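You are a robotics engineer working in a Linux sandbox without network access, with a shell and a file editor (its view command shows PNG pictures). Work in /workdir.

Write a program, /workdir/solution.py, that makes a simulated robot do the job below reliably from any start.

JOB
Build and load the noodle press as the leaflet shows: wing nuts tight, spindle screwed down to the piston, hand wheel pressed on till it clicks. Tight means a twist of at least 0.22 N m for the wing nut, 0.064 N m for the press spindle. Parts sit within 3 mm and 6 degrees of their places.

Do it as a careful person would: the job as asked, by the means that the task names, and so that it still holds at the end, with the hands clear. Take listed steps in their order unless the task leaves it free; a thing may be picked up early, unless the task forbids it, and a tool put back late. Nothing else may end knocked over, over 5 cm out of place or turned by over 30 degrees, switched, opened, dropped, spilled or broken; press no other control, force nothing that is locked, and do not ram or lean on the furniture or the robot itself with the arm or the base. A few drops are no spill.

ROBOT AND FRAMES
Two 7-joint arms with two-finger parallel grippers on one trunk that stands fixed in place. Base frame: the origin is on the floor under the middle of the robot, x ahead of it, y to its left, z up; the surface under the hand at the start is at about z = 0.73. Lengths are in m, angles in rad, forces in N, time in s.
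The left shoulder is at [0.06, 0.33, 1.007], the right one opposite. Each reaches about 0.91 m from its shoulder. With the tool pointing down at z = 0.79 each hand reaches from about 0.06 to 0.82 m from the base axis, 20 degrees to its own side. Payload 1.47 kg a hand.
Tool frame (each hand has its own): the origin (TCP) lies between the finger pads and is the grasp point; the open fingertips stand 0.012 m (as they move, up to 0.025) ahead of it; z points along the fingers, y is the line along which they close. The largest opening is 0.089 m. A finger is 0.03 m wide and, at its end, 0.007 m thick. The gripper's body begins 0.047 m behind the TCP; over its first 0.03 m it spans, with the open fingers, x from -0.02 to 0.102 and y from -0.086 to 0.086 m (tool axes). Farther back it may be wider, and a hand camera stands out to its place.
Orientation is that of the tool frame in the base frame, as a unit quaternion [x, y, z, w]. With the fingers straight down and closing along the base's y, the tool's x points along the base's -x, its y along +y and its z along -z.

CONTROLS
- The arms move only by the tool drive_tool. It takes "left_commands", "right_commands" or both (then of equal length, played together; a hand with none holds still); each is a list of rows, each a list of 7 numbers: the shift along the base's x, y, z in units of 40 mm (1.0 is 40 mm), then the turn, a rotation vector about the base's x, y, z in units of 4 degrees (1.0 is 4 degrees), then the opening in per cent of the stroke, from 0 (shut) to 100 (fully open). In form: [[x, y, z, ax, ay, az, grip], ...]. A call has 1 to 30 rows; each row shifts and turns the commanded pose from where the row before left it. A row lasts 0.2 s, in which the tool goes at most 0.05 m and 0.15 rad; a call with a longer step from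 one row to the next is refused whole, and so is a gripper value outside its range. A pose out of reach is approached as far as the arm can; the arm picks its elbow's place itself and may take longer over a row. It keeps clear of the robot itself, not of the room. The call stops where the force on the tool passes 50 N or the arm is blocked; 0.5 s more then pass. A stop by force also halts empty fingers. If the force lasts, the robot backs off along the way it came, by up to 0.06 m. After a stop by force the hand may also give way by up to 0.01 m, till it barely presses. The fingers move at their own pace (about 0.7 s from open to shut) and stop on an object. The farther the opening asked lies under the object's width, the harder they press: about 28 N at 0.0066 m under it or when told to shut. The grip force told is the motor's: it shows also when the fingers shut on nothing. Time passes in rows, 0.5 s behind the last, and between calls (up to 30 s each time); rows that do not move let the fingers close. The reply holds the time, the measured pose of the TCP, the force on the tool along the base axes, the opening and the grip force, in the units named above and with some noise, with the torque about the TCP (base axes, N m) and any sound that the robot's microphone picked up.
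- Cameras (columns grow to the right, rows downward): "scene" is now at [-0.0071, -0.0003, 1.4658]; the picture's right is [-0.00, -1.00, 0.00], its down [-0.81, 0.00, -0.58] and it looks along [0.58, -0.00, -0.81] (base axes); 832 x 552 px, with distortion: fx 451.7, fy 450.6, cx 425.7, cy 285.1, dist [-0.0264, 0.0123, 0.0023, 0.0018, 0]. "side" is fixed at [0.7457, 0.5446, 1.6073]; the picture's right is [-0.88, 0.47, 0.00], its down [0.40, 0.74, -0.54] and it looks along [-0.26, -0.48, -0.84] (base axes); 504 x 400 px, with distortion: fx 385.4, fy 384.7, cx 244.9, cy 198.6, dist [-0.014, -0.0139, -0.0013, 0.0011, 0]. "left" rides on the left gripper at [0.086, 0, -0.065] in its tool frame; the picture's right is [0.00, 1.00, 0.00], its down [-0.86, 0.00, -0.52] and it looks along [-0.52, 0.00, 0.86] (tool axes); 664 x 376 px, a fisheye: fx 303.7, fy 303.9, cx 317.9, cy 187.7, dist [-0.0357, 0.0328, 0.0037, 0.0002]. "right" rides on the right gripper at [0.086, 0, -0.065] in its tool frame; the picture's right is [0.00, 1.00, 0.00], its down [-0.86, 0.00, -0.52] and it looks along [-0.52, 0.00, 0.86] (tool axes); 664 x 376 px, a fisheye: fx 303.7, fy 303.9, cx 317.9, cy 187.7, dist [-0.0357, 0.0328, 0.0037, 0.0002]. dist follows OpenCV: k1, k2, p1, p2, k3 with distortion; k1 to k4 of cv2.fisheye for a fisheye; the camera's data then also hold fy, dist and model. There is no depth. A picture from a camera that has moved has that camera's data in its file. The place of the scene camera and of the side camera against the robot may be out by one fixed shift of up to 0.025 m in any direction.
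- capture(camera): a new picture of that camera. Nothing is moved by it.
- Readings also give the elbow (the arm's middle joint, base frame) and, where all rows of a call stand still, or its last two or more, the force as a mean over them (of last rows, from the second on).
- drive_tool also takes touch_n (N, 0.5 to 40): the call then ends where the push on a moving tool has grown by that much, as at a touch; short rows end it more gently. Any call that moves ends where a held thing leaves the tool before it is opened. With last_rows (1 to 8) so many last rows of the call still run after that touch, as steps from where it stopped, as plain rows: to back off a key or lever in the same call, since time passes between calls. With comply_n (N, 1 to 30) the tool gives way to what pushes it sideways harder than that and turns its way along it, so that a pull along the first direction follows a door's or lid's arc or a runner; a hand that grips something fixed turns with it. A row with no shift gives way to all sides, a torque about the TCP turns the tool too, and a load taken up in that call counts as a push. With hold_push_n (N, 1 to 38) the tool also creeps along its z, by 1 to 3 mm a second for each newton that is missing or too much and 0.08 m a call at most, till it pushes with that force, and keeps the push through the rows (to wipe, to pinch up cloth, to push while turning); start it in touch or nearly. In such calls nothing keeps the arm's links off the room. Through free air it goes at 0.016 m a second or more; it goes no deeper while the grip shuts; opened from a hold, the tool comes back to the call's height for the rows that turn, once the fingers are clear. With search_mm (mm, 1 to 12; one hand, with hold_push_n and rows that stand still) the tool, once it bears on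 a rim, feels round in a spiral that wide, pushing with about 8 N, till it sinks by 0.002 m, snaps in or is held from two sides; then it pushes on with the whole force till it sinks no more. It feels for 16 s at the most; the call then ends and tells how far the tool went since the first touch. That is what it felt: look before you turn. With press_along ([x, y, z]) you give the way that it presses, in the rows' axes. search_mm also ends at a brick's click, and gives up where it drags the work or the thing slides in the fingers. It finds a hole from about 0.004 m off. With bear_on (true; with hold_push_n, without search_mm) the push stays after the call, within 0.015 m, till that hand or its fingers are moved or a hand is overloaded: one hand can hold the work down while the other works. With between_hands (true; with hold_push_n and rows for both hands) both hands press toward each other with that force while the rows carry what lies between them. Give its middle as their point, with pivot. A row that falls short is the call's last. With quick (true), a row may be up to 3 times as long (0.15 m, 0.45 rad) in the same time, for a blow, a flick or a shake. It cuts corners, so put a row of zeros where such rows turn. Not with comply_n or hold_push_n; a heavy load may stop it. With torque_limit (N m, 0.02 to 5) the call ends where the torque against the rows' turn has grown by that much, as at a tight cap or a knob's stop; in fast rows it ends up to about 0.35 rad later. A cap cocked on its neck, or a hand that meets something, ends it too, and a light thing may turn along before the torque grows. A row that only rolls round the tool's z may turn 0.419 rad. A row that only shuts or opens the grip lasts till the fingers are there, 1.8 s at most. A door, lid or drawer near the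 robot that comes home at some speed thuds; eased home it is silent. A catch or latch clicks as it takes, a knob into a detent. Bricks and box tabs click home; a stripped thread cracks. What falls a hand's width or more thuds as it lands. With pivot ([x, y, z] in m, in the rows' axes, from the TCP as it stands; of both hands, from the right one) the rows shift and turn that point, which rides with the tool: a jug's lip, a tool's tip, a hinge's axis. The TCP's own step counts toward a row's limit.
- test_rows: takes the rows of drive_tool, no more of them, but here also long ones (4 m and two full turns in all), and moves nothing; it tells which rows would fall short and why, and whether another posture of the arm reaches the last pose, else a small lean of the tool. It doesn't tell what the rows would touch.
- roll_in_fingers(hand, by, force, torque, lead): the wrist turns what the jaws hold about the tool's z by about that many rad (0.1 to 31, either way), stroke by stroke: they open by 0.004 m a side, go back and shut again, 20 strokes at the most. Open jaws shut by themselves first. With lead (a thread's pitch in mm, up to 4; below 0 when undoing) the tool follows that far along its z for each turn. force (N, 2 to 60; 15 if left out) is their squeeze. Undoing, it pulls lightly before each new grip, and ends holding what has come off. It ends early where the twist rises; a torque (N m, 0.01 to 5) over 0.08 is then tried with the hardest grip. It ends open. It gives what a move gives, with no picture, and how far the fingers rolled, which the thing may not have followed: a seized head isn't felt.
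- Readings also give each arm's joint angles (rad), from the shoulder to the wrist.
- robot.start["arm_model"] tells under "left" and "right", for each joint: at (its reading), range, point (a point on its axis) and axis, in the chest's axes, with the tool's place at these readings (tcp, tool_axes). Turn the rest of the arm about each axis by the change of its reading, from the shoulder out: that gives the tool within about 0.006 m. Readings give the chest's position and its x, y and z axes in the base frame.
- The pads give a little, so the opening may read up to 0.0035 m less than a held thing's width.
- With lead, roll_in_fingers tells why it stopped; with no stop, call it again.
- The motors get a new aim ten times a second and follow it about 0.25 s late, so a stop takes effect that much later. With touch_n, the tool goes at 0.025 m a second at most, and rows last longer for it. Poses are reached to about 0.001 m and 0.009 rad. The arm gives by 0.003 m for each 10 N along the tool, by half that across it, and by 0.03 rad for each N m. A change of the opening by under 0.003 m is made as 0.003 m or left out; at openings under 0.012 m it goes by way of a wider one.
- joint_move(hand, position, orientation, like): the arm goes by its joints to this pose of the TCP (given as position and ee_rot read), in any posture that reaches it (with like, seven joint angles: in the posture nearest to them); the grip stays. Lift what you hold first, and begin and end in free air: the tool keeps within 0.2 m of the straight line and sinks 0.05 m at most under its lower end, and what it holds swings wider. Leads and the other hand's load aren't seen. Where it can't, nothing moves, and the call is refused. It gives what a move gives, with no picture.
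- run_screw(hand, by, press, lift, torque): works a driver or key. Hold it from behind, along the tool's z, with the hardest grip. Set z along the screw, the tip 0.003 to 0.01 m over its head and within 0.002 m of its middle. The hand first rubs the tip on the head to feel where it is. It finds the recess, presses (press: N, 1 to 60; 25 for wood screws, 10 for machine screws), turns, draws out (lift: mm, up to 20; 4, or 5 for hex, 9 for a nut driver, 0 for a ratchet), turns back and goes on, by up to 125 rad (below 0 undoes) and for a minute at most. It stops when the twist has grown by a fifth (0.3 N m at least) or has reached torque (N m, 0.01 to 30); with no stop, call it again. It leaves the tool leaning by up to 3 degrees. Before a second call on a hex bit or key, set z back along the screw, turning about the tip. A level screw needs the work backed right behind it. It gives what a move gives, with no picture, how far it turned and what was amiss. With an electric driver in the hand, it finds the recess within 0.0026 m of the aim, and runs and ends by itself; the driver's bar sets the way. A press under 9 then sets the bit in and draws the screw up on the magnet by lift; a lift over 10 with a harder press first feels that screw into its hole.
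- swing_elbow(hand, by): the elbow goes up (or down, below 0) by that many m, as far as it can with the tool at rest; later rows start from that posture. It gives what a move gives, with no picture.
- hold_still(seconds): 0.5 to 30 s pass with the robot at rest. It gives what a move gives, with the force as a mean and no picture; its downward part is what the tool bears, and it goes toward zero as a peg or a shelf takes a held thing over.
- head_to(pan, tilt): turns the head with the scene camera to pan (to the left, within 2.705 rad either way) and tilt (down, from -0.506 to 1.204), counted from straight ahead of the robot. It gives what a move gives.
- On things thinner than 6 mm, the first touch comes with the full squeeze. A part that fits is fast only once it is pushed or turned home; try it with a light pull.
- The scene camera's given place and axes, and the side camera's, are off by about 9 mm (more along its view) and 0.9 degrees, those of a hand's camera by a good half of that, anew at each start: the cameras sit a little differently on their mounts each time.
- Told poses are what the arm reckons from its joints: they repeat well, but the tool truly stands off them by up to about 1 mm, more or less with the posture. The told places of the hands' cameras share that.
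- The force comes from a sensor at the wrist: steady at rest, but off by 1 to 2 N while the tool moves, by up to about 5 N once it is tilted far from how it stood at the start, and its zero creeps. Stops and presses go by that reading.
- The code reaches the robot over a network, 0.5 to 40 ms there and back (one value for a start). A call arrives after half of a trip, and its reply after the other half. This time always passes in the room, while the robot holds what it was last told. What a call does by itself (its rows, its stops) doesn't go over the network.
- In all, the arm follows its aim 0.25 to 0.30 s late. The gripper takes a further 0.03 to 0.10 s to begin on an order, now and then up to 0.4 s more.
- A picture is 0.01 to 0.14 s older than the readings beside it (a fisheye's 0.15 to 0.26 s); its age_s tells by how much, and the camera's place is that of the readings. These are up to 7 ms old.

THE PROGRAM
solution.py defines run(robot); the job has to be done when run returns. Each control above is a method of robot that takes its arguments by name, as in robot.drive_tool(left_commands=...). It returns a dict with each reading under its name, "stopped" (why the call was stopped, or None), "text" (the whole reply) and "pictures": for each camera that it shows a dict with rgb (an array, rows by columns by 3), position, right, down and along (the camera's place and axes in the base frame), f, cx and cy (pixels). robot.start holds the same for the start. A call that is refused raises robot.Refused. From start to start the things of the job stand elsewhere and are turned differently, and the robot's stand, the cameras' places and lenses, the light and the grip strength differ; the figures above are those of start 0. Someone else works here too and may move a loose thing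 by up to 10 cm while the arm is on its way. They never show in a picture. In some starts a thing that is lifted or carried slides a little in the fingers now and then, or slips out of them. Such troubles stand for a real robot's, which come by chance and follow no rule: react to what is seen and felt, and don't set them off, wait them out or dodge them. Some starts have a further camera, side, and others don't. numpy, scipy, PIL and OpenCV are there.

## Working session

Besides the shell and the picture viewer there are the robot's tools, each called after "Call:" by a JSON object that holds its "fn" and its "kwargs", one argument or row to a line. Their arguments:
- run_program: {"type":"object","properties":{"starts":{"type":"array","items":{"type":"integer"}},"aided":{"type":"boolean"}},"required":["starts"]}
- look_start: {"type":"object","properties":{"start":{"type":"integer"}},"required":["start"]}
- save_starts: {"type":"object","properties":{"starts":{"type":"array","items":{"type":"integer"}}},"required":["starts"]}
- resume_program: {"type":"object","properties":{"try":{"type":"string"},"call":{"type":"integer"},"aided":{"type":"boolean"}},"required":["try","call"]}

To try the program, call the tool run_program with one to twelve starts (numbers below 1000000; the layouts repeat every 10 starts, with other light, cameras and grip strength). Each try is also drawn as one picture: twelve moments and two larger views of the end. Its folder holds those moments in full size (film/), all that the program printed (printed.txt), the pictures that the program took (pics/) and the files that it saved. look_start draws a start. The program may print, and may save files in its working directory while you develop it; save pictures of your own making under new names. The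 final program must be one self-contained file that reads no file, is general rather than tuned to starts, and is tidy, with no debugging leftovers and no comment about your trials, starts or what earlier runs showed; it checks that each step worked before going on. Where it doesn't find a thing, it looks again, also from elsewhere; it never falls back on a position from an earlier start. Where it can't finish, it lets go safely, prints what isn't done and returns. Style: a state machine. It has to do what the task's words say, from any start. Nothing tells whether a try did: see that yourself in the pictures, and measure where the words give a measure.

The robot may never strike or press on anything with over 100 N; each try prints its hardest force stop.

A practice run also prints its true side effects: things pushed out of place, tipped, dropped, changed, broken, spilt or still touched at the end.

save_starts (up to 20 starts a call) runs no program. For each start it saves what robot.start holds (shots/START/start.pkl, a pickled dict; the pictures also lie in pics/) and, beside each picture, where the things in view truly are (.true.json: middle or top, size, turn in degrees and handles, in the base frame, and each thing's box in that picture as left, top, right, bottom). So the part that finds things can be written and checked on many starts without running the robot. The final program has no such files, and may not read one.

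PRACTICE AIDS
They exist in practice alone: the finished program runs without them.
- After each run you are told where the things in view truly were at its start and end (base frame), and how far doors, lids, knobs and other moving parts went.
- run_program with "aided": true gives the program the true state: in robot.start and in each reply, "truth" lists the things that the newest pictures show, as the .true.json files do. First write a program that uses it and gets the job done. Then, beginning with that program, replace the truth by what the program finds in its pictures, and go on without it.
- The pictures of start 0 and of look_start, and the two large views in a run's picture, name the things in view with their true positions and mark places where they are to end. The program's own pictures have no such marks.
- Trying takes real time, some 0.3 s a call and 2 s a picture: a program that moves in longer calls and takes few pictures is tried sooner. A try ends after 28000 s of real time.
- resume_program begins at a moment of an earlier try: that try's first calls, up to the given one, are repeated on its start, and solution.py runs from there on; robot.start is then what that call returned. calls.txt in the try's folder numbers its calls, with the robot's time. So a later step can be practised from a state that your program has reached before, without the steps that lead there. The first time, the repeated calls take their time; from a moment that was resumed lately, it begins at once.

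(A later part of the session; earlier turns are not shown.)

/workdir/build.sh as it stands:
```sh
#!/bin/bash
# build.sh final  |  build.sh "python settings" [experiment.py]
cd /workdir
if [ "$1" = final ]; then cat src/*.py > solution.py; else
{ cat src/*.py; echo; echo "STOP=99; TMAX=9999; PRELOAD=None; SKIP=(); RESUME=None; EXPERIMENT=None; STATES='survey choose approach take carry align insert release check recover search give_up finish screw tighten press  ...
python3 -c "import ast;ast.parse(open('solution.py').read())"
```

```bash
cd /workdir && cat src/50_find.py; cat src/70_plan.py
```

```text
# ---------------------------------------------------------------- finding things

CHART_STEP = 0.0015
WORK_AREA = ((0.19, 0.96), (-0.54, 0.54))
STANDING, LYING, ANY_WAY = (0, 0), (75, 105), (0, 180)
BARS = ("yoke", "bridge")


def within(area, place):
    return all(low < at < high for at, (low, high) in zip(place, area))


class Chart:
    """Where the views agree on edges in level planes over an area, and the circles that these edges form."""

    def __init__(self, views, area):
        self.views, self.area = views, area
        self.xs, self.ys = (np.arange(*span, CHART_STEP) for span in area)
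        self.planes = {}

    def plane(self, height):
        """Each edge as a complex number: its clearness, at twice the angle of its normal."""
        level = round(height / 0.002)
        if level not in self.planes:
            self.planes[level] = np.vstack([self.strip(self.xs[first:first + 120], level * 0.002)
                                            for first in range(0, len(self.xs), 120)])
        return self.planes[level]

    def strip(self, xs, height):
        points = grid(xs, self.ys, [height]).reshape(len(xs), len(self.ys), 3).astype(np.float32)
        total, weights = 0, 0.05
        for view in self.views:
            pixels = view.project(points)
            flat = sampled(view.smooth, pixels)
            dx, dy = (cv2.Sobel(flat, cv2.CV_32F, *order, scale=1 / 8) for order in ((0, 1), (1, 0)))
            xx, xy, yy = (np.einsum("ijk,ijk->ij", a, b) for a, b in ((dx, dx), (dx, dy), (dy, dy)))
            noise = (0.025 * (flat.sum(2) / 3 + 40)) ** 2
            weight = view.covers(pixels) * view.nearness(points, 0.25)
            total, weights = total + weight * (xx - yy + 2j * xy) / (xx + yy + 3 * noise), weights + weight
        return total / weights

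    def circles(self, tube, floor, count):
        """The likeliest places of the tube's top face."""
        plane = self.plane(floor + tube.high)
        span = int(tube.outer / CHART_STEP) + 3
        offsets = (np.arange(-span, span + 1)[:, None] + 1j * np.arange(-span, span + 1)) * CHART_STEP
        band = sum(np.exp(-0.5 * ((abs(offsets) - r) / (0.5 * CHART_STEP)) ** 2) for r in (tube.outer, tube.inner) if r)
        kernel = band / band.sum() * np.exp(2j * np.angle(offsets))
        response = sum(cv2.filter2D(part(plane), -1, part(kernel)) for part in (np.real, np.imag))
        peaks = np.argwhere(response == cv2.dilate(response, np.ones((9, 9))))
        peaks = peaks[np.argsort(-response[tuple(peaks.T)])[:count]]
        return [np.array([self.xs[i], self.ys[j], floor]) for i, j in peaks]

    def headings(self, shape, place):
        """The shape with its first solid at the place, turned so that its top edges fit best."""
        poses = [standing(*place, yaw) @ frame(-shape.solids[0].centre) for yaw in np.arange(0, 360, 1.0)]
        edges = shape.fixed_edges[(shape.fixed_edges[:, 5] == 0) & (abs(shape.fixed_edges[:, 2] - EYE) < 0.003)]
        plane = self.plane(place[2] + EYE)

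        def likeness(pose):
            i, j = np.round((carry(pose, edges[:, :3])[:, :2] - (self.xs[0], self.ys[0])) / CHART_STEP).astype(int).T
            tangents = edges[:, 3:] @ pose[:2, :3].T @ (1, 1j)
            return -np.real(plane[i.clip(0, len(self.xs) - 1), j.clip(0, len(self.ys) - 1)] * tangents.conj() ** 2).sum()

        return max(poses, key=likeness)


def best_views(views, thing, count=6):
    points = thing.skin[::17]
    seeing = [view for view in views if view.covers(view.project(points)).mean() > 0.15]
    return sorted(seeing, key=lambda view: np.linalg.norm(view.eye - thing.middle))[:count]


def colour_match(thing, views, others=()):
    """How well the thing's main colour is shown where it is thought to be, from 0 to 1.
    Of a steel bar only the top counts, since its sides mirror the table."""
    shape, colour = thing.shape, thing.shape.solids[0].colour
    points = thing.skin[shape.colours == colour]
    if thing.kind in BARS:
        points = points[~thing.holds(points + 0.002 * UP, 0.0005)]
    points = points[::1 + len(points) // 400]
    shown = []
    for view in views:
        pixels = view.project(points)
        seen = view.covers(pixels)
        for blocker in (thing, *others):
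            seen[seen] = ~blocker.shape.hides(blocker.pose, points[seen], view.eye)
        shown.extend(view.tint(sampled(view.smooth, pixels)[seen]))
    return float(likeness(np.median(shown, 0), colour)) if len(shown) > 5 else 0.0


def lines(ring, cup, view):
    """Whether the view shows the ring's colour rather than the cup's where the ring should lie in it."""
    points = ring.skin[ring.shape.skin[:, 2] > ring.shape.high[2] - 0.0005]
    pixels = view.project(points)
    tints = view.tint(sampled(view.smooth, pixels)[view.covers(pixels) & ~cup.shape.hides(cup.pose, points, view.eye)])
    own, other = (likeness(tints, thing.shape.solids[0].colour) for thing in (ring, cup))
    return len(tints) > 10 and (own > other).mean() > 0.38


class Tinge:
    """Where the views show one colour that the known things do not account for."""

    def __init__(self, views, colour, known):
        def alike(solid):
            return likeness(np.array(TINTS[solid.colour][0]), colour) > 0.1

        self.views = views
        self.maps = [as_bytes(likeness(view.tint(view.smooth), colour) * open_sky, open_sky)
                     for view in views for open_sky in [view.open_sky * (1 - view.outline(known, alike))]]

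    def at(self, points):
        points, total = np.float32(points), np.tile(np.float32((0, 0.03)), (len(points), 1))
        for view, shown in zip(self.views, self.maps):
            total += view.nearness(points, 0.3)[:, None] * sampled(shown, view.project(points)) / 255
        return (total[:, 0] / total[:, 1]) ** 2

    def spots(self, area, count):
        """The middles of the clearest small patches of the colour."""
        axes = [np.arange(*span, 0.004) for span in area] + [TABLE + np.array([0.01, 0.025, 0.04])]
        points = grid(*axes).reshape(*map(len, axes), 3)
        tinge = self.at(points.reshape(-1, 3)).reshape(points.shape[:3])
        contrast = cv2.GaussianBlur(tinge, (0, 0), 1.5) - 1.5 * cv2.GaussianBlur(tinge, (0, 0), 8)
        best = contrast.max(2)
        peaks = 1 + np.argwhere((best == cv2.dilate(best, np.ones((11, 11))))[1:-1, 1:-1])
        return [points[i, j, 0] for i, j in peaks[np.argsort(-best[tuple(peaks.T)])[:count]]]

    def pose_near(self, shape, spot, tilts):
        """The pose near the spot, tilted about so far, in which the shape is filled with the colour and the air around it is not."""
        span, step, upright = shape.radius + 0.03, 0.002, tilts == STANDING
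        axes = [np.arange(c - span, c + span, step) for c in spot[:2]] + [np.arange(TABLE - step, TABLE + 0.08, step)]
        volume = self.at(grid(*axes)).reshape(*map(len, axes))
        inside, around = (RANDOM.permutation(points)[:80] - shape.middle for points in (shape.skin, shape.halo))
        probes, signs = np.vstack([0.85 * inside, around]), np.r_[np.ones(len(inside)), -0.6 * np.ones(len(around))]
        free = np.array([0, 0, 1.0]) if upright else np.ones(3)
        turns = Rotation.from_euler("ZYZ", RANDOM.uniform((0, tilts[0], 0), (360, tilts[1], 360), (4000, 3)), degrees=True)
        places = spot + shape.radius / 3 * noise(4000, 3)
        for spread in (0.005, 0.003, 0.002, 0.001, 0.0):
            points = np.float32(probes) @ np.float32(turns.inv().as_matrix())
            resting = TABLE - points[:, :len(inside), 2].min(1) / 0.85
            places[:, 2] = TABLE + shape.middle[2] if upright else np.maximum(places[:, 2], resting)
            points += (places - [axis[0] for axis in axes])[:, None]
            cells = [(points[..., k] / step + 0.5).astype(np.int16).clip(0, len(axes[k]) - 1) for k in range(3)]
            scores = volume[tuple(cells)] @ signs
            leaders = np.argsort(-scores)[:60]
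            kin = np.repeat(leaders, 25)
            turns = Rotation.from_rotvec(spread / shape.radius * 1.5 * free * noise(len(kin), 3)) * turns[kin]
            places = places[kin] + spread * noise(len(kin), 3)
        return frame(places[0], turns[0].as_matrix()) @ frame(-shape.middle)


def fitted(thing, views, known, reach, freedoms=None, least_colour=0.0):
    """The thing at the pose near its own that the views bear out best, with a score for edges and colour together."""
    if freedoms is None:
        freedoms = FREE if tilt_of(thing.pose) > 5 or thing.kind == "spindle" else SLIDING if thing.shape.round else ON_TABLE
    others = [other for other in known if other is not thing and other.kind != "leaflet"]
    views = best_views(views, thing)
    if not views:
        return replace(thing, score=0.0)
    pose, score = fit(thing.shape, thing.pose, views, freedoms, reach, [(other.shape, other.pose) for other in others])
    moved = replace(thing, pose=pose)
    moved.score = score * np.clip(2 * colour_match(moved, views, others), least_colour, 1) ** 0.5
    return moved


def tracked(thing, views, known, reach, freedoms=None):
    """As fitted, for a thing that is known to be about there: the hand's shadow may have changed its colour."""
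    return fitted(thing, views, known, reach, freedoms, least_colour=0.6)


def plausible(thing, known):
    """Whether the thing would rest steadily, without sharing its room with the table or with a known thing."""
    skin = thing.skin
    near = [other for other in known if np.linalg.norm(other.middle - thing.middle) < other.shape.radius + thing.shape.radius]
    borne = np.any([skin[:, 2] < TABLE + 0.0035] + [other.holds(skin, 0.0035) for other in near], 0)
    if not (borne.any() and within(WORK_AREA, thing.middle)) or thing.sunk > 0.004:
        return False
    steady = cv2.pointPolygonTest(cv2.convexHull(np.float32(skin[borne, :2])), skin[:, :2].mean(0), True) > -0.005
    return steady and not any(o.holds(skin, -0.0015).mean() > 0.04 or o.holds(skin, 0.001).mean() > 0.4 for o in near)


def by_rims(kind, chart, known):
    """Upright candidates, from the circles of their top faces."""
    shape = SHAPES[kind]
    floors = [TABLE, TABLE + RIB] if kind == "seal" else [TABLE]
    places = [place for floor in floors for place in chart.circles(shape.solids[0], floor, 14 if kind == "base" else 9)]
    poses = [frame(place) if shape.round else chart.headings(shape, place) for place in places]
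    return [fitted(Thing(kind, pose), chart.views, known, 0.003) for pose in poses]


def on_table(shape, pose):
    """The pose, shifted so that the shape touches a table under the origin."""
    return shifted(pose, -np.r_[carry(pose, shape.middle)[:2], carry(pose, shape.skin)[:, 2].min()])


def tipped(thing, views, known):
    """The best of the poses that are found by tipping a lying thing about either of its ends."""
    for height, angle in 2 * list(itertools.product((0.8, 0.3), (-0.7, -0.4, -0.15, 0.15, 0.4, 0.7))):
        level = np.cross(UP, thing.pose[:3, 2]) + 0.05 * noise(3)
        hinge = frame(carry(thing.pose, height * thing.shape.high[2] * UP))
        pose = twisted(hinge, np.r_[0, 0, 0, angle * level / np.linalg.norm(level)]) @ np.linalg.inv(hinge) @ thing.pose
        other = fitted(replace(thing, pose=pose), views, known, 0.005, FREE)
        thing = max(thing, other, key=lambda thing: thing.score + 0.1 * plausible(thing, known))
    return thing


def rolled(bar, views, known):
    """The best of the bar's pose and those along the same line in which it lies flat, on edge or upside down.
    Where its middle ring stands out underneath, it leans on one end."""
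    shape, poses = bar.shape, []
    place = standing(*bar.middle[:2], TABLE, np.degrees(np.arctan2(bar.pose[1, 0], bar.pose[0, 0])))
    for roll in range(0, 360, 90):
        heights = carry(turn("x", roll), shape.skin)[:, 2]
        lean = round(np.degrees((heights[np.abs(shape.skin[:, 0]) > 0.08].min() - heights.min()) / ROD_X) / 2) * 2
        poses += [place @ on_table(shape, turn("YX", pitch, roll)) for pitch in {-lean, lean}]
    return max(bar, *(fitted(replace(bar, pose=pose), views, known, 0.008, ON_TABLE) for pose in poses),
               key=lambda other: other.score + 0.01 * (other is bar))


def by_colour(kind, chart, known, tilts):
    """Candidates from patches of the thing's colour."""
    shape, views, upright = SHAPES[kind], chart.views, tilts == STANDING
    tinge = Tinge(views, shape.solids[0].colour, known)
    found = [fitted(Thing(kind, tinge.pose_near(shape, spot, tilts)), views, known, 0.005, None if upright else FREE)
             for spot in tinge.spots(chart.area, 8)]
    if kind in BARS:
        return [rolled(thing, views, known) for thing in found]
    return found if upright else [tipped(thing, views, known) for thing in sorted(found, key=lambda thing: -thing.score)[:3]]


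def find(kind, count, chart, known):
    """Up to so many things of the kind in the chart's area, besides the known ones."""
    ways = [by_rims, *(functools.partial(by_colour, tilts=tilts) for tilts in (STANDING, LYING, ANY_WAY))]
    found = []
    for way in ways[{"wing nut": 1, "dough": 1, "spindle": 2}.get(kind, 0):]:
        for thing in sorted(way(kind, chart, known) if len(found) < count else [], key=lambda thing: -thing.score):
            if len(found) < count and thing.score > sure(kind) and plausible(thing, known + found):
                found.append(rolled(thing, chart.views, known) if kind in BARS else thing)
    return found


def sure(kind):
    """The score from which a thing counts as seen."""
    return {"dough": 0.25, "wing nut": 0.25, "spindle": 0.28}.get(kind, 0.36)


def find_clutter(views, known):
    """Points on the edges of things that are not part of the job: no view shows them empty, most show an edge."""
    maps = []
    for view in views:
        tint = view.tint(view.smooth)
        bare = np.maximum(likeness(tint, "table"), likeness(tint, "side table")) > 0.15
        empty = np.maximum(cv2.erode(bare.astype(np.uint8), np.ones((5, 5))), view.outline(known))
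        edged = view.tensor[..., 0] + view.tensor[..., 2] > 4 * view.tensor[..., 3]
        maps.append(np.dstack([empty, edged, np.ones_like(empty)]) * view.open_sky[..., None])
    found = []
    for height in TABLE + np.arange(0.008, 0.14, 0.004):
        points = np.float32(grid(spaced(0.28, 0.92, 0.004), spaced(-0.62, 0.62, 0.004), [height]))
        votes = np.zeros((len(points), 2), np.float32)
        for view, shown in zip(views, maps):
            if len(points):
                shown = sampled(shown, view.project(points))
                points, votes = points[shown[:, 0] < 0.5], (votes + shown[:, 1:])[shown[:, 0] < 0.5]
        found.append(points[(votes[:, 1] > 3.5) & (votes[:, 0] > 0.85 * votes[:, 1])])
    return np.vstack(found)


# ---------------------------------------------------------------- grasps

@dataclass(frozen=True)
class Patch:
    """Where the pads may press on a part: a rectangle across the closing line, in the part's frame turned by the yaw.
< truncated lines 273-385 >
...(self, place, radius=0.25):
        return Obstacles(self.points[(np.abs(self.points - place).max(1) < radius) | (self.points[:, 2] > TABLE + 0.15)])

    def sparse(self):
        cells = np.floor(self.points / 0.012).astype(int) @ (1, 1000, 1000000)
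        return Obstacles(self.points[np.unique(cells, return_index=True)[1]])

    def distances(self, shape, poses, most=ROOMY):
        """For each pose of the shape and each of its solids: how far it is at least from the nearest point."""
        local = (self.points - poses[:, None, :3, 3]) @ poses[:, :3, :3]
        close = np.ones(local.shape[:2], bool)
        for axis in range(3):
            close &= (local[..., axis] > shape.low[axis] - most) & (local[..., axis] < shape.high[axis] + most)
        least, local, counts = np.full((len(poses), len(shape.solids)), most), local[close], close.sum(1)
        if len(local):
            distances = np.column_stack([solid.distance(local) for solid in shape.solids])
            least[counts > 0] = np.minimum.reduceat(distances, (np.cumsum(counts) - counts)[counts > 0]).clip(max=most)
        return least

    def room(self, tools, opening, most=ROOMY):
        """For each tool pose: the room around the fingers, and that around the rest of the hand."""
        distances = self.distances(hand_shape(round(1000 * opening)), tools, most)
        return np.column_stack([distances[:, FINGERS].min(1), np.delete(distances, FINGERS, 1).min(1)])

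    def passable(self, tools, opening):
        """A quick test that rules out the tool poses in which the hand is plainly in the way."""
        rooms = np.minimum(self.sparse.room(tools, opening, 0.005), ground_room(tools, opening) - (GROUND, 0.004))
        return (rooms > (0, 0.004)).all(1)

    def forearm_room(self, arm, tool):
        wrist, tall = arm.wrist(tool), self.sparse.points[self.sparse.points[:, 2] > TABLE + 0.06]
        joints = np.array([carry(tool, (0, 0, -0.2)), carry(tool, (0, 0, -0.26)),
                           *(wrist + share * (arm.shoulder - wrist) for share in (0, 0.1, 0.2, 0.3, 0.4))])
        return min(np.sqrt(((tall[:, None] - joints) ** 2).sum(2).min(initial=1)), joints[:, 2].min() - TABLE) - 0.06


def ground_room(tools, opening):
    """For each tool pose: how high the fingers and the rest of the hand stand over the table."""
    vertices = [solid.vertices for solid in hand_shape(round(1000 * opening)).solids]
    lowest = np.column_stack([(tools[:, 2, :3] @ corners.T).min(1) for corners in vertices]) + tools[:, 2, 3:] - TABLE
    return np.column_stack([lowest[:, FINGERS].min(1), np.delete(lowest, FINGERS, 1).min(1)])


def tightness(fingers, body):
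    """The cost of so little room around the hand."""
    if fingers < 0.001 or body < 0.004:
        return np.inf
    return 0.6 * max(1 - fingers / 0.005, 0) ** 2 + 2.5 * max(1 - body / 0.02, 0) ** 2


def strain(arm, tools):
    """The cost of these tool poses for the arm."""
    postures, stretch = arm.posture(tools), arm.stretch(tools)
    swing, roll = np.degrees(np.linalg.norm(postures[:, 3:6], axis=1)), np.abs(postures[:, 6])
    outward = ((tools[:, :3, 3] - arm.shoulder) * tools[:, :3, 2])[:, :2].sum(1)
    across = np.maximum(-arm.side * tools[:, 1, 3], 0)
    cost = (across + 0.4 * (swing / 45) ** 2 + 1.5 * np.maximum(1 - (ARM_SPAN - stretch) / 0.03, 0) ** 2
            + 0.2 * (roll / WRIST_RANGE) ** 4 + 2 * np.maximum(-outward, 0) + 2 * np.maximum(0.35 - stretch, 0)
            + 2.5 * np.maximum(1 - arm.bend(tools) / 0.5, 0))
    return np.where((stretch < ARM_SPAN) & (stretch > 0.22) & (roll < WRIST_RANGE) & (swing < 80), cost, np.inf)


@dataclass
class Stance:
    """How the hand takes or leaves a part: the part's pose, how wide the fingers stand and how far the part is let fall."""
    cost: float
    part: np.ndarray = None
    opening: float = 0.0
    drop: float = 0.0


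@dataclass
class Plan:
    arm: Arm
    thing: Thing
    grasp: Grasp
    take: Stance
    leave: Stance
    seat: "Seat"


@dataclass
class Seat:
    """Where a part is to go: the poses it may have there, the height at which it first meets what receives it,
    and how far it may be let slide down the rest of the way. From a seat that is not final it is taken again."""
    poses: np.ndarray
    mouth: float
    slide: float = 0.0
    final: bool = True
    on_press: bool = True


def backed_off(tool, distance):
    return tool @ frame((0, 0, -distance))


class Planner:
    """Chooses the arm and the grasp with which one thing is taken from where it is and left at a seat."""

    def __init__(self, thing, others, clutter):
        self.thing = thing
        self.others = Obstacles(np.vstack([other.skin for other in others]))
        self.near = self.others.around(thing.middle)
        self.itself = Obstacles(thing.skin)
        self.clutter = Obstacles(clutter).around(thing.middle)
        self.poses = alike_poses(thing.kind, thing.pose)
        self.fallen = thing.kind not in REVERSIBLE and tilt_of(thing.pose) > (100 if thing.shape.round else 45)
        for stand in others:
            if (thing.kind, stand.kind) == ("seal", "stand") and tilt_of(thing.pose) < 5 and thing.middle[2] > TABLE + RIB:
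                # Shut across its rib, the fingers would pull the seal off balance.
                self.poses = np.array([standing(*thing.pose[:3, 3], yaw_of(stand.pose) + yaw) for yaw in (0, 180)])
        self.taking = functools.cache(self.taking)

    def cost_to_take(self, arm, tool, width, opening):
        way = np.array([backed_off(tool, distance) for distance in (0, 0.02, 0.045, HOVER)])
        if arm.stretch(way).max() > FULL_SPAN:
            return np.inf
        overhead = np.array([shifted(end, height * UP) for end in way[[0, -1]] for height in (0.035, 0.07, 0.11)])
        fingers, body = np.vstack([self.near.room(way, opening), self.near.room(way[:1], width),
                                   self.near.sparse.room(overhead, opening), self.itself.room(way, opening) + (0.001, 0.008)]).min(0)
        body = min(body, *(self.near.forearm_room(arm, end) for end in way[[0, -1]]))
        return tightness(fingers, body) + 2 * np.clip(1 - self.clutter.room(way[:1], opening).min() / 0.008, 0, 1)

    def taking(self, arm, grasp):
        tools = self.poses @ grasp.pose
        costs, best = strain(arm, tools), Stance(np.inf)
        order = np.argsort(costs)[:np.isfinite(costs).sum()]
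        for k in order[self.near.passable(tools[order], grasp.width)]:
            for spare in (0.011,) if grasp.by_wall else (0.022, 0.012):
                cost, opening = costs[k] + 30 * (0.022 - spare), min(grasp.width + spare, FULL_OPENING)
                if cost < best.cost - 0.05:
                    cost += self.cost_to_take(arm, tools[k], grasp.width, opening)
                    best = min(best, Stance(cost, self.poses[k], opening), key=lambda stance: stance.cost)
        return best

    @staticmethod
    def cost_to_leave(near, arm, tool, width, opening, rise):
        down = np.array([shifted(tool, height * UP) for height in spaced(0, rise, 0.025)])
        away = np.array([backed_off(tool, distance) for distance in (0, 0.02, 0.05)])
        if arm.stretch(away).max() > FULL_SPAN:
            return np.inf
        fingers, body = np.vstack([near.room(down, width), near.room(away, opening)]).min(0)
        return tightness(fingers, min(body, near.forearm_room(arm, tool)))

    def leaving(self, arm, grasp, seat, near, budget):
        tools, best = seat.poses @ grasp.pose, Stance(budget)
        rise = seat.mouth - seat.poses[0, 2, 3] + 0.03
        costs = np.maximum(strain(arm, tools), strain(arm, frame(rise * UP) @ tools))
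        opening = min(grasp.width + 0.009, FULL_OPENING)
        drops = np.array([drop for drop in DROPS if drop <= seat.slide])
        order = np.argsort(costs)[:(costs < budget).sum()]
        for k in order[near.passable(frame(drops[-1] * UP) @ tools[order], grasp.width)][:8]:
            raised = np.array([shifted(tools[k], drop * UP) for drop in drops])
            clear = near.passable(raised, grasp.width) if costs[k] < best.cost - 0.05 else []
            for drop, tool in list(zip(drops[clear], raised[clear]))[:3]:
                cost = costs[k] + 30 * drop
                if cost < best.cost - 0.05:
                    cost += self.cost_to_leave(near, arm, tool, grasp.width, opening, rise - drop)
                    best = min(best, Stance(cost, seat.poses[k], opening, drop), key=lambda stance: stance.cost)
        return best

    def plan(self, arms, seat, failed=(), limit=7.0):
        """The cheapest plan under the limit, or None. The pairs of an arm and a grasp that have failed cost more."""
        near, best = self.others.around(seat.poses[0, :3, 3] + 0.05 * UP), None
        usable = [grasp for grasp in grasps(self.thing.kind, self.fallen) if not (grasp.rough and seat.final)]
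        if not usable:
            return None
        held = np.array([grasp.pose for grasp in usable])
        options = []
        for arm in arms:
            taking, leaving = (strain(arm, (poses @ held[:, None]).reshape(-1, 4, 4)).reshape(len(held), -1).min(1)
                               for poses in (self.poses, seat.poses))
            holding = [grasp.cost + min(failed.count((arm, grasp)), 2) for grasp in usable]
            options += zip(holding + taking + leaving, holding, leaving, itertools.repeat(arm), usable)
        for least, holding, leaving, arm, grasp in sorted(options, key=lambda option: option[0]):
            if least >= limit:
                break
            take = self.taking(arm, grasp)
            if holding + take.cost + leaving >= limit:
                continue
            leave = self.leaving(arm, grasp, seat, near, limit - holding - take.cost)
            if leave.part is not None:
                best = Plan(arm, self.thing, grasp, take, leave, seat)
                limit = 0.9 * (holding + take.cost + leave.cost) - 0.1
        return best

    def promise(self, arms, shift):
        """How much room the thing has after this shift, less how far it is out of easy reach."""
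        way = np.array([shifted(self.thing.pose, share * shift) for share in spaced(0, 1, 0.2)])
        free, tidy = (things.distances(self.thing.shape, way, 0.05).min(1) for things in (self.near, self.clutter))
        if free.min() < min(free[0] - 0.0015, 0.002) or tidy.min() < min(tidy[0], 0):
            return -np.inf
        end = self.thing.middle + shift
        far = min(np.linalg.norm(end - arm.shoulder) for arm in arms)
        return min(free[-1], tidy[-1] + 0.02) - 1.5 * np.maximum((far - 0.72, abs(end[1]) - 0.3, 0.36 - end[0]), 0).sum()

    def pushers(self, heading):
        """Tool poses with the shut fingers behind the thing, as it is to go toward the heading, and how far behind."""
        skin, ahead = self.thing.skin, carry(turn("z", heading), (1, 0, 0))
        swings = [np.eye(4)] + [turn("ZYZ", yaw, swing, -yaw) for swing in (20, 40, 60) for yaw in range(0, 360, 45)]
        tools = np.array([swing @ pointing((0, 0, 0), heading + yaw) @ frame(-fingertip(0) * UP)
                          for swing in swings for yaw in range(0, 360, 90)])
        tools[:, 2, 3] += skin[:, 2].min() - TABLE - ground_room(tools, 0)[:, 0]
        rear = self.thing.middle * (1, 1, 0) + ahead * ((skin - self.thing.middle) @ ahead).min()
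        for behind, height in itertools.product((0.012, 0.021, 0.033), (0.0018, 0.009, 0.017)):
            if height < 0.7 * np.ptp(skin[:, 2]):
                yield frame(rear - behind * ahead + height * UP) @ tools, behind

    def pushing(self, arms):
        """A plan, with no seat, to push the thing toward the open; or None. Chance varies it from try to try."""
        shifts = [(heading, length, carry(turn("z", heading), (1, 0, 0))) for heading in range(0, 360, 20) for length in (0.03, 0.06)]
        promises = np.array([self.promise(arms, length * ahead) for _, length, ahead in shifts]) + 0.004 * noise(len(shifts))
        for k in np.argsort(-promises)[:np.isfinite(promises).sum()]:
            (heading, length, ahead), options = shifts[k], []
            for (starts, behind), arm in itertools.product(self.pushers(heading), arms):
                stroke = (length + behind - 0.01) * ahead
                costs = np.maximum(strain(arm, starts), strain(arm, frame(stroke) @ starts)) + 30 * behind + 60 * starts[:, 2, 3]
                options += [(cost, arm, start, stroke) for cost, start in zip(costs, starts) if np.isfinite(cost)]
            for _, arm, start, stroke in sorted(options, key=lambda option: option[0]):
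                way = np.array([shifted(start, share * stroke) for share in (0, 0.5, 1)])
                if not (self.near.passable(way, 0).all() and self.itself.passable(way[:1], 0).all()):
                    continue
                if self.cost_to_take(arm, start, 0, 0) + sum(self.cost_to_leave(self.near, arm, tool, 0, 0, 0.05) for tool in way) < 4:
                    pose = self.thing.pose
                    return Plan(arm, self.thing, Grasp(np.linalg.inv(pose) @ start, 0, 0), Stance(0, pose), Stance(0, shifted(pose, stroke)), None)
        return None


DROPS = (0.0, 0.003, 0.006, 0.010, 0.014, 0.018, 0.022, 0.026, 0.030, 0.035, 0.040, 0.050, 0.060)


def clearance(arm, obstacles, opening, load=None):
    """A function that gives the least room around the forearm, the hand and its load (shape, pose in hand) along tool poses."""
    def room(*way):
        tools = np.array([way[0], *(pose for a, b in zip(way, way[1:]) for pose in line(a, b, 0.02, 0.1))])
        carried = obstacles.sparse.distances(load[0], tools @ load[1]).min() if load else ROOMY
        return min(obstacles.sparse.room(tools, opening).min(), ground_room(tools, opening).min(), carried,
                   *(obstacles.forearm_room(arm, tool) for tool in tools))

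    return room


def route(arm, goal, room, lowest):
    """The lowest way to the goal that leaves room. Only its rise and its descent may be as tight as its ends are."""
    start, ways = arm.aim, []
    first, last = (min(0.022, room(end) - 0.002) for end in (start, goal))
    direct = max(min(first, last), 0.002)
    for height in [0.0] * (gap(start, goal) < 0.05) + list(np.arange(lowest, 1.1, 0.035)):
        rise, descent = arm.climb(start, height), arm.climb(goal, height)[::-1]
        across = arm.sweep(rise[-1], descent[0])
        rooms = np.array([room(*rise), room(rise[-1], *across), room(*descent)])
        lack = ((first, 0.022 if height else direct, last) - rooms).max()
        if (rooms >= np.minimum((first, direct, max(last, 0)), (0.004, 0.006, 0.004))).all():
            ways.append((lack, rise[1:] + across + descent[1:]))
            if lack <= 0:
                break
    if not ways:
        raise Trouble("there is no free way for the hand")
    return min(ways, key=lambda way: way[0])[1]
```

```bash
cd /workdir && export OMP_NUM_THREADS=1 OPENBLAS_NUM_THREADS=1 && ./build.sh final && (python3 fuzz.py 1 > tmp/fz1.txt 2>&1 & python3 fuzz.py 2 > tmp/fz2.txt 2>&1; wait) ; tail -5 tmp/fz1.txt tmp/fz2.txt | cut -c1-200; ls runs/042_start84 | head; ls runs/042_start84/film; cat runs/042_start84/printed.txt | head -30
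```

```text
calls.txt
film
film.png
pics
printed.txt
solution.py
00_0s.png
01_43s.png
02_69s.png
03_141s.png
04_210s.png
05_300s.png
06_386s.png
07_539s.png
08_742s.png
09_973s.png
10_1079s.png
11_1234s.png
yoke: the part is no longer where it was
piston: stopped in row 13 (left hand): the held thing left the tool; the commanded pose is now the measured one
piston: the part is not seen where it was left
bridge: stopped in row 8 (right hand): the held thing left the tool; the commanded pose is now the measured one
bridge: stopped in row 5 (right hand): the held thing left the tool; the commanded pose is now the measured one
bridge: the part is no longer where it was
bridge: the part is no longer where it was
bridge: the part is no longer where it was
bridge: the part is no longer where it was
Not done: bridge, wing nut, wing nut, spindle, wheel
tail: option used in invalid context -- 5
```

```bash
cd /workdir && sed -n '575,610p' runs/042_start84/calls.txt | cut -c1-160; cat mont.py
```

```text
575 1152.2 s drive_tool
576 1152.2 s capture
577 1154.8 s drive_tool
578 1154.8 s capture
579 1157.4 s drive_tool
580 1157.4 s capture
581 1160.0 s drive_tool
582 1160.0 s capture
583 1162.5 s drive_tool
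584 1162.6 s capture
585 1164.6 s drive_tool
586 1168.8 s drive_tool
587 1168.8 s capture
588 1170.0 s drive_tool
589 1172.0 s drive_tool
590 1172.8 s swing_elbow
591 1179.8 s drive_tool
592 1181.9 s drive_tool
593 1181.9 s capture
594 1184.5 s drive_tool
595 1184.5 s capture
596 1187.1 s drive_tool
597 1187.1 s capture
598 1189.7 s drive_tool
599 1189.7 s capture
600 1192.3 s drive_tool
601 1192.3 s capture
602 1195.1 s drive_tool
603 1195.1 s capture
604 1196.9 s drive_tool
605 1203.5 s drive_tool
606 1207.6 s drive_tool
607 1207.6 s capture
608 1208.9 s drive_tool
609 1210.8 s drive_tool
610 1211.7 s swing_elbow
import sys
from PIL import Image, ImageDraw
out=sys.argv[1]; cols=int(sys.argv[2]); sc=float(sys.argv[3]); fs=sys.argv[4:]
ims=[Image.open(f).convert('RGB') for f in fs]
ims=[i.resize((int(i.width*sc),int(i.height*sc)),Image.LANCZOS) for i in ims]
w=max(i.width for i in ims);h=max(i.height for i in ims)
W=Image.new('RGB',(w*cols,h*((len(ims)+cols-1)//cols)))
for k,i in enumerate(ims):
    ImageDraw.Draw(i).text((3,3),fs[k].split('/')[-1],fill=(255,0,255))
    W.paste(i,((k%cols)*w,(k//cols)*h))
W.save(out)
```

```bash
cd /workdir && for f in tmp/fz1.txt tmp/fz2.txt; do tail -n 4 $f | cut -c1-200; grep -c Traceback $f; done; sed -n '480,575p' runs/042_start84/calls.txt | awk '{printf "%s:%s ", $1,$4}' | sed 's/drive_tool/d/g; s/capture/C/g'; ls runs/042_start84/pics | grep png | tail -n 75 | tr '\n' ' '; ls runs/042_start80; ls tmp | grep -i -E "pre_|mount_042"
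```

```text
1 built 19 sim 1247 cpu 59 events 4  
0
2 built 19 sim 1276 cpu 47 events 5  
0
480:d 481:d 482:d 483:d 484:swing_elbow 485:d 486:C 487:d 488:C 489:d 490:C 491:d 492:C 493:d 494:C 495:d 496:C 497:d 498:d 499:joint_move 500:d 501:d 502:C 503:d 504:d 505:d 506:C 507:d 508:C 509:d 510:d 511:C 512:d 513:d 514:d 515:d 516:C 517:d 518:joint_move 519:d 520:d 521:C 522:d 523:d 524:d 525:C 526:d 527:C 528:d 529:d 530:d 531:d 532:d 533:swing_elbow 534:d 535:d 536:C 537:d 538:C 539:d 540:C 541:d 542:C 543:d 544:C 545:d 546:C 547:d 548:d 549:C 550:d 551:d 552:swing_elbow 553:d 554:d 555:C 556:d 557:C 558:d 559:C 560:d 561:C 562:d 563:C 564:d 565:C 566:d 567:d 568:C 569:d 570:d 571:swing_elbow 572:d 573:d 574:C 575:d 433_right.png 435_right.png 437_right.png 440_right.png 443_right.png 448_right.png 451_right.png 454_right.png 456_right.png 458_right.png 460_right.png 465_right.png 470_left.png 474_left.png 477_left.png 480_left.png 482_left.png 490_left.png 494_left.png 498_left.png 501_left.png 504_left.png 506_left.png 516_left.png 521_right.png 525_right.png 527_right.png 534_right.png 536_right.png 538_right.png 540_right.png 542_right.png 544_right.png 551_left.png 555_left.png 557_left.png 560_left.png 565_left.png 570_right.png 574_right.png 576_right.png 586_left.png 588_left.png 590_left.png 592_left.png 594_left.png 596_left.png 600_left.png 606_left.png 608_left.png 610_left.png 612_left.png 614_left.png 616_left.png 620_left.png 626_left.png 628_left.png 630_left.png 632_left.png 634_left.png 636_left.png 639_left.png 645_left.png 647_left.png 649_left.png 651_left.png 653_left.png 655_left.png 660_left.png 665_left.png 667_left.png 669_left.png 671_left.png 673_left.png 675_left.png calls.txt
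film
film.png
pics
printed.txt
solution.py
mount_042_start84_left.npy
pre_0.pkl
pre_1.pkl
pre_2.pkl
pre_3.pkl
pre_4.pkl
pre_5.pkl
pre_6.pkl
pre_7.pkl
pre_8.pkl
pre_9.pkl
```

```bash
cd /workdir && cat vis.py | head -60; cat src/60_arm.py
```

```text
import glob,pickle,json,time,sys
from PIL import Image
exec(''.join(open(f).read() for f in sorted(glob.glob('/workdir/src/*.py'))))
def mkview(c,mount=np.eye(4)):
    h=c['cam']; r=c['read']
    return View(c,frame(r[h+'_position'],Rotation.from_quat(r[h+'_ee_rot']).as_matrix()),r[h+'_width'],mount)
def crop(view,shape,pose,size=330,others=(),held=False,minhalf=0,more=()):
    px=view.project(carry(pose,shape.skin)); c=(px.min(0)+px.max(0))/2; half=max(minhalf,(px.max(0)-px.min(0)).max()/2*1.2+4)
    s=size/2/half; M=np.array([[-s,0,size/2+s*c[0]],[0,-s,size/2+s*c[1]]])
    im=cv2.warpAffine((255*(view.rgb/255)**0.75).astype(np.uint8),M,(size,size),flags=cv2.INTER_CUBIC)
    for (sh,po,he),col in zip([(shape,pose,held)]+list(more),[(0,255,255),(255,0,255),(0,255,0)]*9):
        e=Edges(view,sh,po,others,0,he)
        for p in e.pixels@M[:,:2].T+M[:,2]: cv2.circle(im,(int(p[0]*16),int(p[1]*16)),14,col,-1,cv2.LINE_AA,4)
    return im
def sheet(ims,n,f='/workdir/tmp/a.png'):
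    ims=list(ims)
    while len(ims)%n: ims.append(ims[0]*0)
    Image.fromarray(np.vstack([np.hstack(ims[k:k+n]) for k in range(0,len(ims),n)])).save(f)
def label(im,t):
    cv2.putText(im,t,(3,14),cv2.FONT_HERSHEY_SIMPLEX,0.45,(255,255,255),3); cv2.putText(im,t,(3,14),cv2.FONT_HERSHEY_SIMPLEX,0.45,(200,0,0),1); return im
TN={'noodle press base':'base','noodle bowl':'bowl','bamboo sieve':'sieve','ring yoke':'yoke','press bridge':'bridge','red seal':'seal','brass barrel':'barrel','rice dough':'dough','wooden piston':'piston'}
def truth(i):
    T={}
    for f in glob.glob(f'/workdir/shots/{i}/pics/*.true.json'):
        for t in json.load(open(f))['things']: T[(t['name'],tuple(t['centre']))]=t
    return [(TN.get(t['name'],t['name']),standing(*t['centre'][:2],t['foot_top_z'][0],t['yaw'])) for t in T.values()]
def survey(i):
    M=pickle.load(open('/workdir/tmp/mounts.pkl','rb'))
    return [mkview(c,M[i,c['cam']]) for c in pickle.load(open(f'/workdir/runs/005_start{i}/pics.pkl','rb'))[1:]]
def looks(run):
    d=pickle.load(open(f'/workdir/runs/{run}/dev.pkl','rb')); out={}
    fs=[f for f in sorted(glob.glob(f'/workdir/runs/{run}/pics/*.json'),key=lambda f:int(f.split('/')[-1].split('_')[0])) if 'true' not in f and f.endswith(('left.json','right.json'))]
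    fs=[f for f in fs if not f.split('/')[-1].startswith('000_')][-len(d['looks']):]
    for L,f in zip(d['looks'],fs): L['file']=f; L['pic']=json.load(open(f)); out[L['n']]=L
    return out
def lever(k,arm):
    r=pickle.load(open(f'/workdir/shots/{k}/start.pkl','rb')); p=r['pictures'][arm]
    return frame((np.array(p['position'])-r[arm+'_position'])@camera_axes(p))
@functools.cache
def wood_of(folder,arm):
    g=f'{folder}/000_{arm}'; p=json.load(open(g+'.json')); p['rgb']=np.array(Image.open(g+'.png').convert('RGB'))
    r=pickle.load(open('/workdir/shots/0/start.pkl','rb')); q=r['pictures'][arm]
    t0=frame(r[arm+'_position'],Rotation.from_quat(r[arm+'_ee_rot']).as_matrix()); c0=frame(q['position'],camera_axes(q))
    tool=frame(p['position'],camera_axes(p))@np.linalg.inv(c0)@t0
    return np.median(View(p,tool,0.089,frame((p['position']-tool[:3,3])@camera_axes(p))).colours_over_table(),0)
def lview(L,mount=None):
    p=dict(L['pic']); p['rgb']=np.array(Image.open(L['file'][:-4]+'png').convert('RGB'))
    if mount is None:
        mount=L['mount']
        if np.linalg.norm(mount[:3,3])<0.05: mount=lever(0,L['arm'])@mount
    return View(p,L['tool'],L['opening'],mount,wood_of(L['file'].rsplit('/',1)[0],L['arm']))
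def lthings(L): return [Thing(k,p) for k,p in L['things']]
def overlay(L,kinds=None,scale=1):
    v=lview(L); im=cv2.resize((255*(v.rgb/255)**0.8).astype(np.uint8),None,fx=scale,fy=scale,interpolation=cv2.INTER_CUBIC); T=lthings(L)
    items=[(t.shape,t.pose,False) for t in T if (kinds is None or t.kind in kinds) and t.kind!='leaflet']
    if L['held'] is not None: items.append((SHAPES[L['kind']],L['tool']@L['held'],True))
    for sh,po,he in items:
        e=Edges(v,sh,po,[(s,p) for s,p,_ in items if p is not po],0,he)
        for p in (e.pixels+0.5)*scale-0.5: cv2.circle(im,(int(p[0]*16),int(p[1]*16)),10,(255,0,255) if he else (0,255,255),-1,cv2.LINE_AA,4)
    return label(np.ascontiguousarray(im[::-1,::-1]),f"#{L['n']} {L['state']} {L['kind']}")
# ---------------------------------------------------------------- the arms

SHOULDER = np.array([0.06, 0.33, 1.007])
UPPER_ARM, FOREARM = 0.298, 0.351
ARM_SPAN, FULL_SPAN = 0.640, 0.645
WRIST_RANGE = np.radians(155)


class Trouble(Exception):
    """Something did not go as planned; the job takes stock and tries again."""


def pointing(position, heading, lean=0.0, roll=0.0):
    """A tool pose: the camera toward the heading, the gripper leaning toward the camera and rolled sideways."""
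    return frame(position) @ turn("ZYX", heading, lean, 180 + roll)


def plumb(position, tool):
    """A tool pose that points straight down and closes along the same line as the given one."""
    return standing(*position, yaw_of(tool)) @ turn("y", 180)


def line(start, goal, step, turn_step=0.12):
    """The poses along the shortest way from the start to the goal, the start left out."""
    twist = np.r_[goal[:3, 3] - start[:3, 3], Rotation.from_matrix(goal[:3, :3] @ start[:3, :3].T).as_rotvec()]
    count = int(max(np.linalg.norm(twist[:3]) / step, np.linalg.norm(twist[3:]) / turn_step)) + 1
    return [twisted(start, twist * (k + 1) / count) for k in range(count)]


class Arm:
    def __init__(self, robot, name, side):
        self.robot, self.name, self.side = robot, name, side
        self.shoulder = SHOULDER * (1, side, 1)
        self.opening, self.sounds = FULL_OPENING, ""
        self.read(robot.start)
        self.aim = self.pose
        picture = robot.start["pictures"][name]
        self.mount = frame((picture["position"] - self.pose[:3, 3]) @ camera_axes(picture))
        self.wood = np.median(View(picture, self.pose, self.width, self.mount).colours_over_table(), 0)

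    def read(self, reply):
        self.reply = reply
        self.pose = frame(reply[f"{self.name}_position"], Rotation.from_quat(reply[f"{self.name}_ee_rot"]).as_matrix())
        self.width = reply[f"{self.name}_width"]
        self.squeeze = reply[f"{self.name}_finger_force"]
        self.force = np.array(reply.get(f"{self.name}_mean force", reply[f"{self.name}_contact_force"]))
        self.torque = np.array(reply[f"{self.name}_torque"])
        self.joints, self.elbow = reply[f"{self.name}_joint angles"], reply[f"{self.name}_elbow"]
        self.sounds += "".join(line for line in reply["text"].splitlines() if "heard" in line)

    @property
    def wrist_roll(self):
        return np.degrees(self.posture(self.aim)[6])

    @property
    def drift(self):
        """How far the arm has left its plain posture as it worked: by an elbow that went sideways or a wrist that flipped."""
        return max(abs(self.joints[2]), abs(self.joints[4]) - 1.2, np.pi * (self.joints[5] < 0))

    def grips(self, grasp):
        return abs(self.width - (grasp.shut or grasp.width)) < 0.004 and self.squeeze > 0.6

    def wrist(self, tools):
        """Where the wrist's middle stands for these tool poses: it sits off the tool's axis, toward the shoulder."""
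        along = tools[..., :3, 2]
        flange = tools[..., :3, 3] - 0.247 * along
        inward = self.shoulder - flange
        inward = inward - (inward * along).sum(-1, keepdims=True) * along
        return flange + 0.076 * inward / np.linalg.norm(inward, axis=-1, keepdims=True)

    def stretch(self, tools):
        return np.linalg.norm(self.wrist(tools) - self.shoulder, axis=-1)

    def bend(self, tools):
        """How well the tool, on its swing from straight down, stays out of line with the forearm: there the wrist may flip."""
        away, along = self.wrist(tools) - self.shoulder, tools[..., :3, 2]
        span, ahead = np.linalg.norm(away, axis=-1), away[..., :2] @ (1, 1j)
        dip = np.arccos(np.clip((span ** 2 + FOREARM ** 2 - UPPER_ARM ** 2) / (2 * span * FOREARM), -1, 1)) - np.arcsin(away[..., 2] / span)
        level = along[..., :2] @ (1, 1j) * np.abs(ahead) / ahead
        return np.hypot(np.maximum(-level.real * np.sin(dip) - along[..., 2] * np.cos(dip), 0), level.imag)

    def bearing(self, tools):
        away = tools[..., :3, 3] - 0.247 * tools[..., :3, 2] - self.shoulder
        return np.arctan2(away[..., 1], away[..., 0])

    def posture(self, tools):
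        """Tool poses as position, swing away from straight down and roll of the wrist."""
        along = tools[..., :3, 2]
        axis = np.cross(-UP, along)
        sine = np.linalg.norm(axis, axis=-1, keepdims=True) + 1e-12
        swing = axis / sine * np.arctan2(sine, -along[..., 2:])
        level = Rotation.from_rotvec(-swing).apply(np.array(tools[..., :3, 0]))
        roll = wrapped(np.arctan2(level[..., 1], level[..., 0]) - self.bearing(tools), 2 * np.pi)
        return np.concatenate([tools[..., :3, 3], swing, roll[..., None]], -1)

    def tool_in(self, posture):
        swung = frame(posture[:3], Rotation.from_rotvec(posture[3:6]).as_matrix())
        return swung @ pointing((0, 0, 0), np.degrees(posture[6] + self.bearing(swung @ turn("x", 180))))

    def drawn_in(self, tool):
        """The pose, brought toward the shoulder as far as it takes to be in reach."""
        away = (self.wrist(tool) - self.shoulder) * (1, 1, 0)
        return shifted(tool, -1.1 * max(self.stretch(tool) - ARM_SPAN, 0) * away / np.linalg.norm(away))

    def climb(self, tool, height):
        """The poses from this one up to the height, as straight as the arm's reach allows."""
        return [tool, *(self.drawn_in(shifted(tool, up * UP)) for up in spaced(0, height - tool[2, 3], 0.03) if up > 0)]

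    def sweep(self, start, goal):
        """The poses from the start to the goal on a way that never winds the wrist past its end."""
        first, last = self.posture(start), self.posture(goal)
        if gap(start, self.aim) < 0.3 and np.trace(start[:3, :3].T @ self.aim[:3, :3]) > 2.99:
            first[6] = self.side * self.joints[6] + wrapped(first[6] - self.side * self.joints[6], 2 * np.pi)
        change = last - first
        turning = np.linalg.norm(change[3:6]) + abs(change[6] + self.bearing(goal) - self.bearing(start))
        count = int(max(np.linalg.norm(change[:3]) / 0.035, turning / 0.125)) + 1
        return [self.drawn_in(self.tool_in(first + change * k / count)) for k in range(1, count)] + [goal]

    def rows(self, poses):
        steps = zip([self.aim, *poses], poses)
        grip = float(np.clip(100 * self.opening / FULL_OPENING, 0, 100))
        return [[*((b[:3, 3] - a[:3, 3]) / 0.04).tolist(),
                 *(Rotation.from_matrix(b[:3, :3] @ a[:3, :3].T).as_rotvec(degrees=True) / 4).tolist(), grip] for a, b in steps]

    def drive(self, poses, **options):
        """Goes through the poses, a row for each; tells why the arm stopped on the way, if it did."""
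        for first in range(0, len(poses), 30):
            batch = poses[first:first + 30]
            self.read(self.robot.drive_tool(**{f"{self.name}_commands": self.rows(batch)}, **options))
            self.aim = batch[-1]
            if self.reply["stopped"] or gap(self.aim, self.pose) > 0.012:
                self.aim = self.pose
                return self.reply["stopped"] or "the arm fell short"
        return None

    def follow(self, poses):
        """Goes through the poses in free air and comes to rest."""
        dense = [pose for a, b in zip([self.aim, *poses], poses) for pose in line(a, b, 0.045, 0.14)]
        stopped = self.drive(dense + poses[-1:] * 3)
        if stopped:
            raise Trouble(stopped)
        self.aim = line(self.aim, self.pose, np.inf, np.inf)[0] if gap(self.aim, self.pose) > 0.003 else self.eased()

    def eased(self):
        """The aim, moved part of the way to the reading: the joints' coarse steps average out, a lasting offset does not."""
        turn_off = Rotation.from_matrix(self.pose[:3, :3] @ self.aim[:3, :3].T).as_rotvec()
        return twisted(self.aim, 0.35 * np.r_[self.pose[:3, 3] - self.aim[:3, 3], turn_off])

    def move(self, goal, step=0.015):
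        self.follow(line(self.aim, goal, step, 0.08))

    def feel(self, goal, step, push=3.5):
        """Goes toward the goal until the tool touches something; tells whether it did."""
        stopped = self.drive(line(self.aim, goal, step, 0.03) + [goal], touch_n=push)
        if stopped and "force on the tool" not in stopped:
            raise Trouble(stopped)
        return bool(stopped)

    def with_roll(self, tool, degrees):
        """The pose, turned about the tool's axis till the wrist's roll is that many degrees."""
        return tool @ turn("z", np.degrees(self.posture(tool)[6]) - degrees)

    def roll(self, degrees, pace, advance=0.0, **options):
        """Turns the tool about its own axis and moves it along it; tells why it stopped early, if it did."""
        shares = (*spaced(0, 1, pace / abs(degrees))[1:], 1, 1)
        return self.drive([self.aim @ frame(share * advance * UP) @ turn("z", share * degrees) for share in shares], **options)

    def lift_elbow(self):
        self.read(self.robot.swing_elbow(hand=self.name, by=0.4))

    def straighten_out(self, goal):
        """Goes by the joints to a pose in free air near the shoulder, and into the plain posture."""
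        like = np.array([-self.side * self.bearing(goal), -0.6, 0, 2.2, 0, 1.55, self.side * self.posture(goal)[6]])
        self.read(self.robot.joint_move(hand=self.name, position=goal[:3, 3].tolist(), like=like.tolist(),
                                        orientation=Rotation.from_matrix(goal[:3, :3]).as_quat().tolist()))
        self.aim = self.pose

    def resting_twist(self):
        """The torque about the upright, as the mean of a few readings at rest."""
        twists = [self.torque[2]]
        for _ in range(2):
            self.drive([self.aim])
            twists.append(self.torque[2])
        return np.mean(twists)

    def set_opening(self, opening):
        self.opening = min(opening, FULL_OPENING)
        self.drive([self.aim] * 3)

    def look(self):
        picture = self.robot.capture(camera=self.name)["pictures"][self.name]
        return View(picture, self.pose, self.width, self.mount, self.wood)
```

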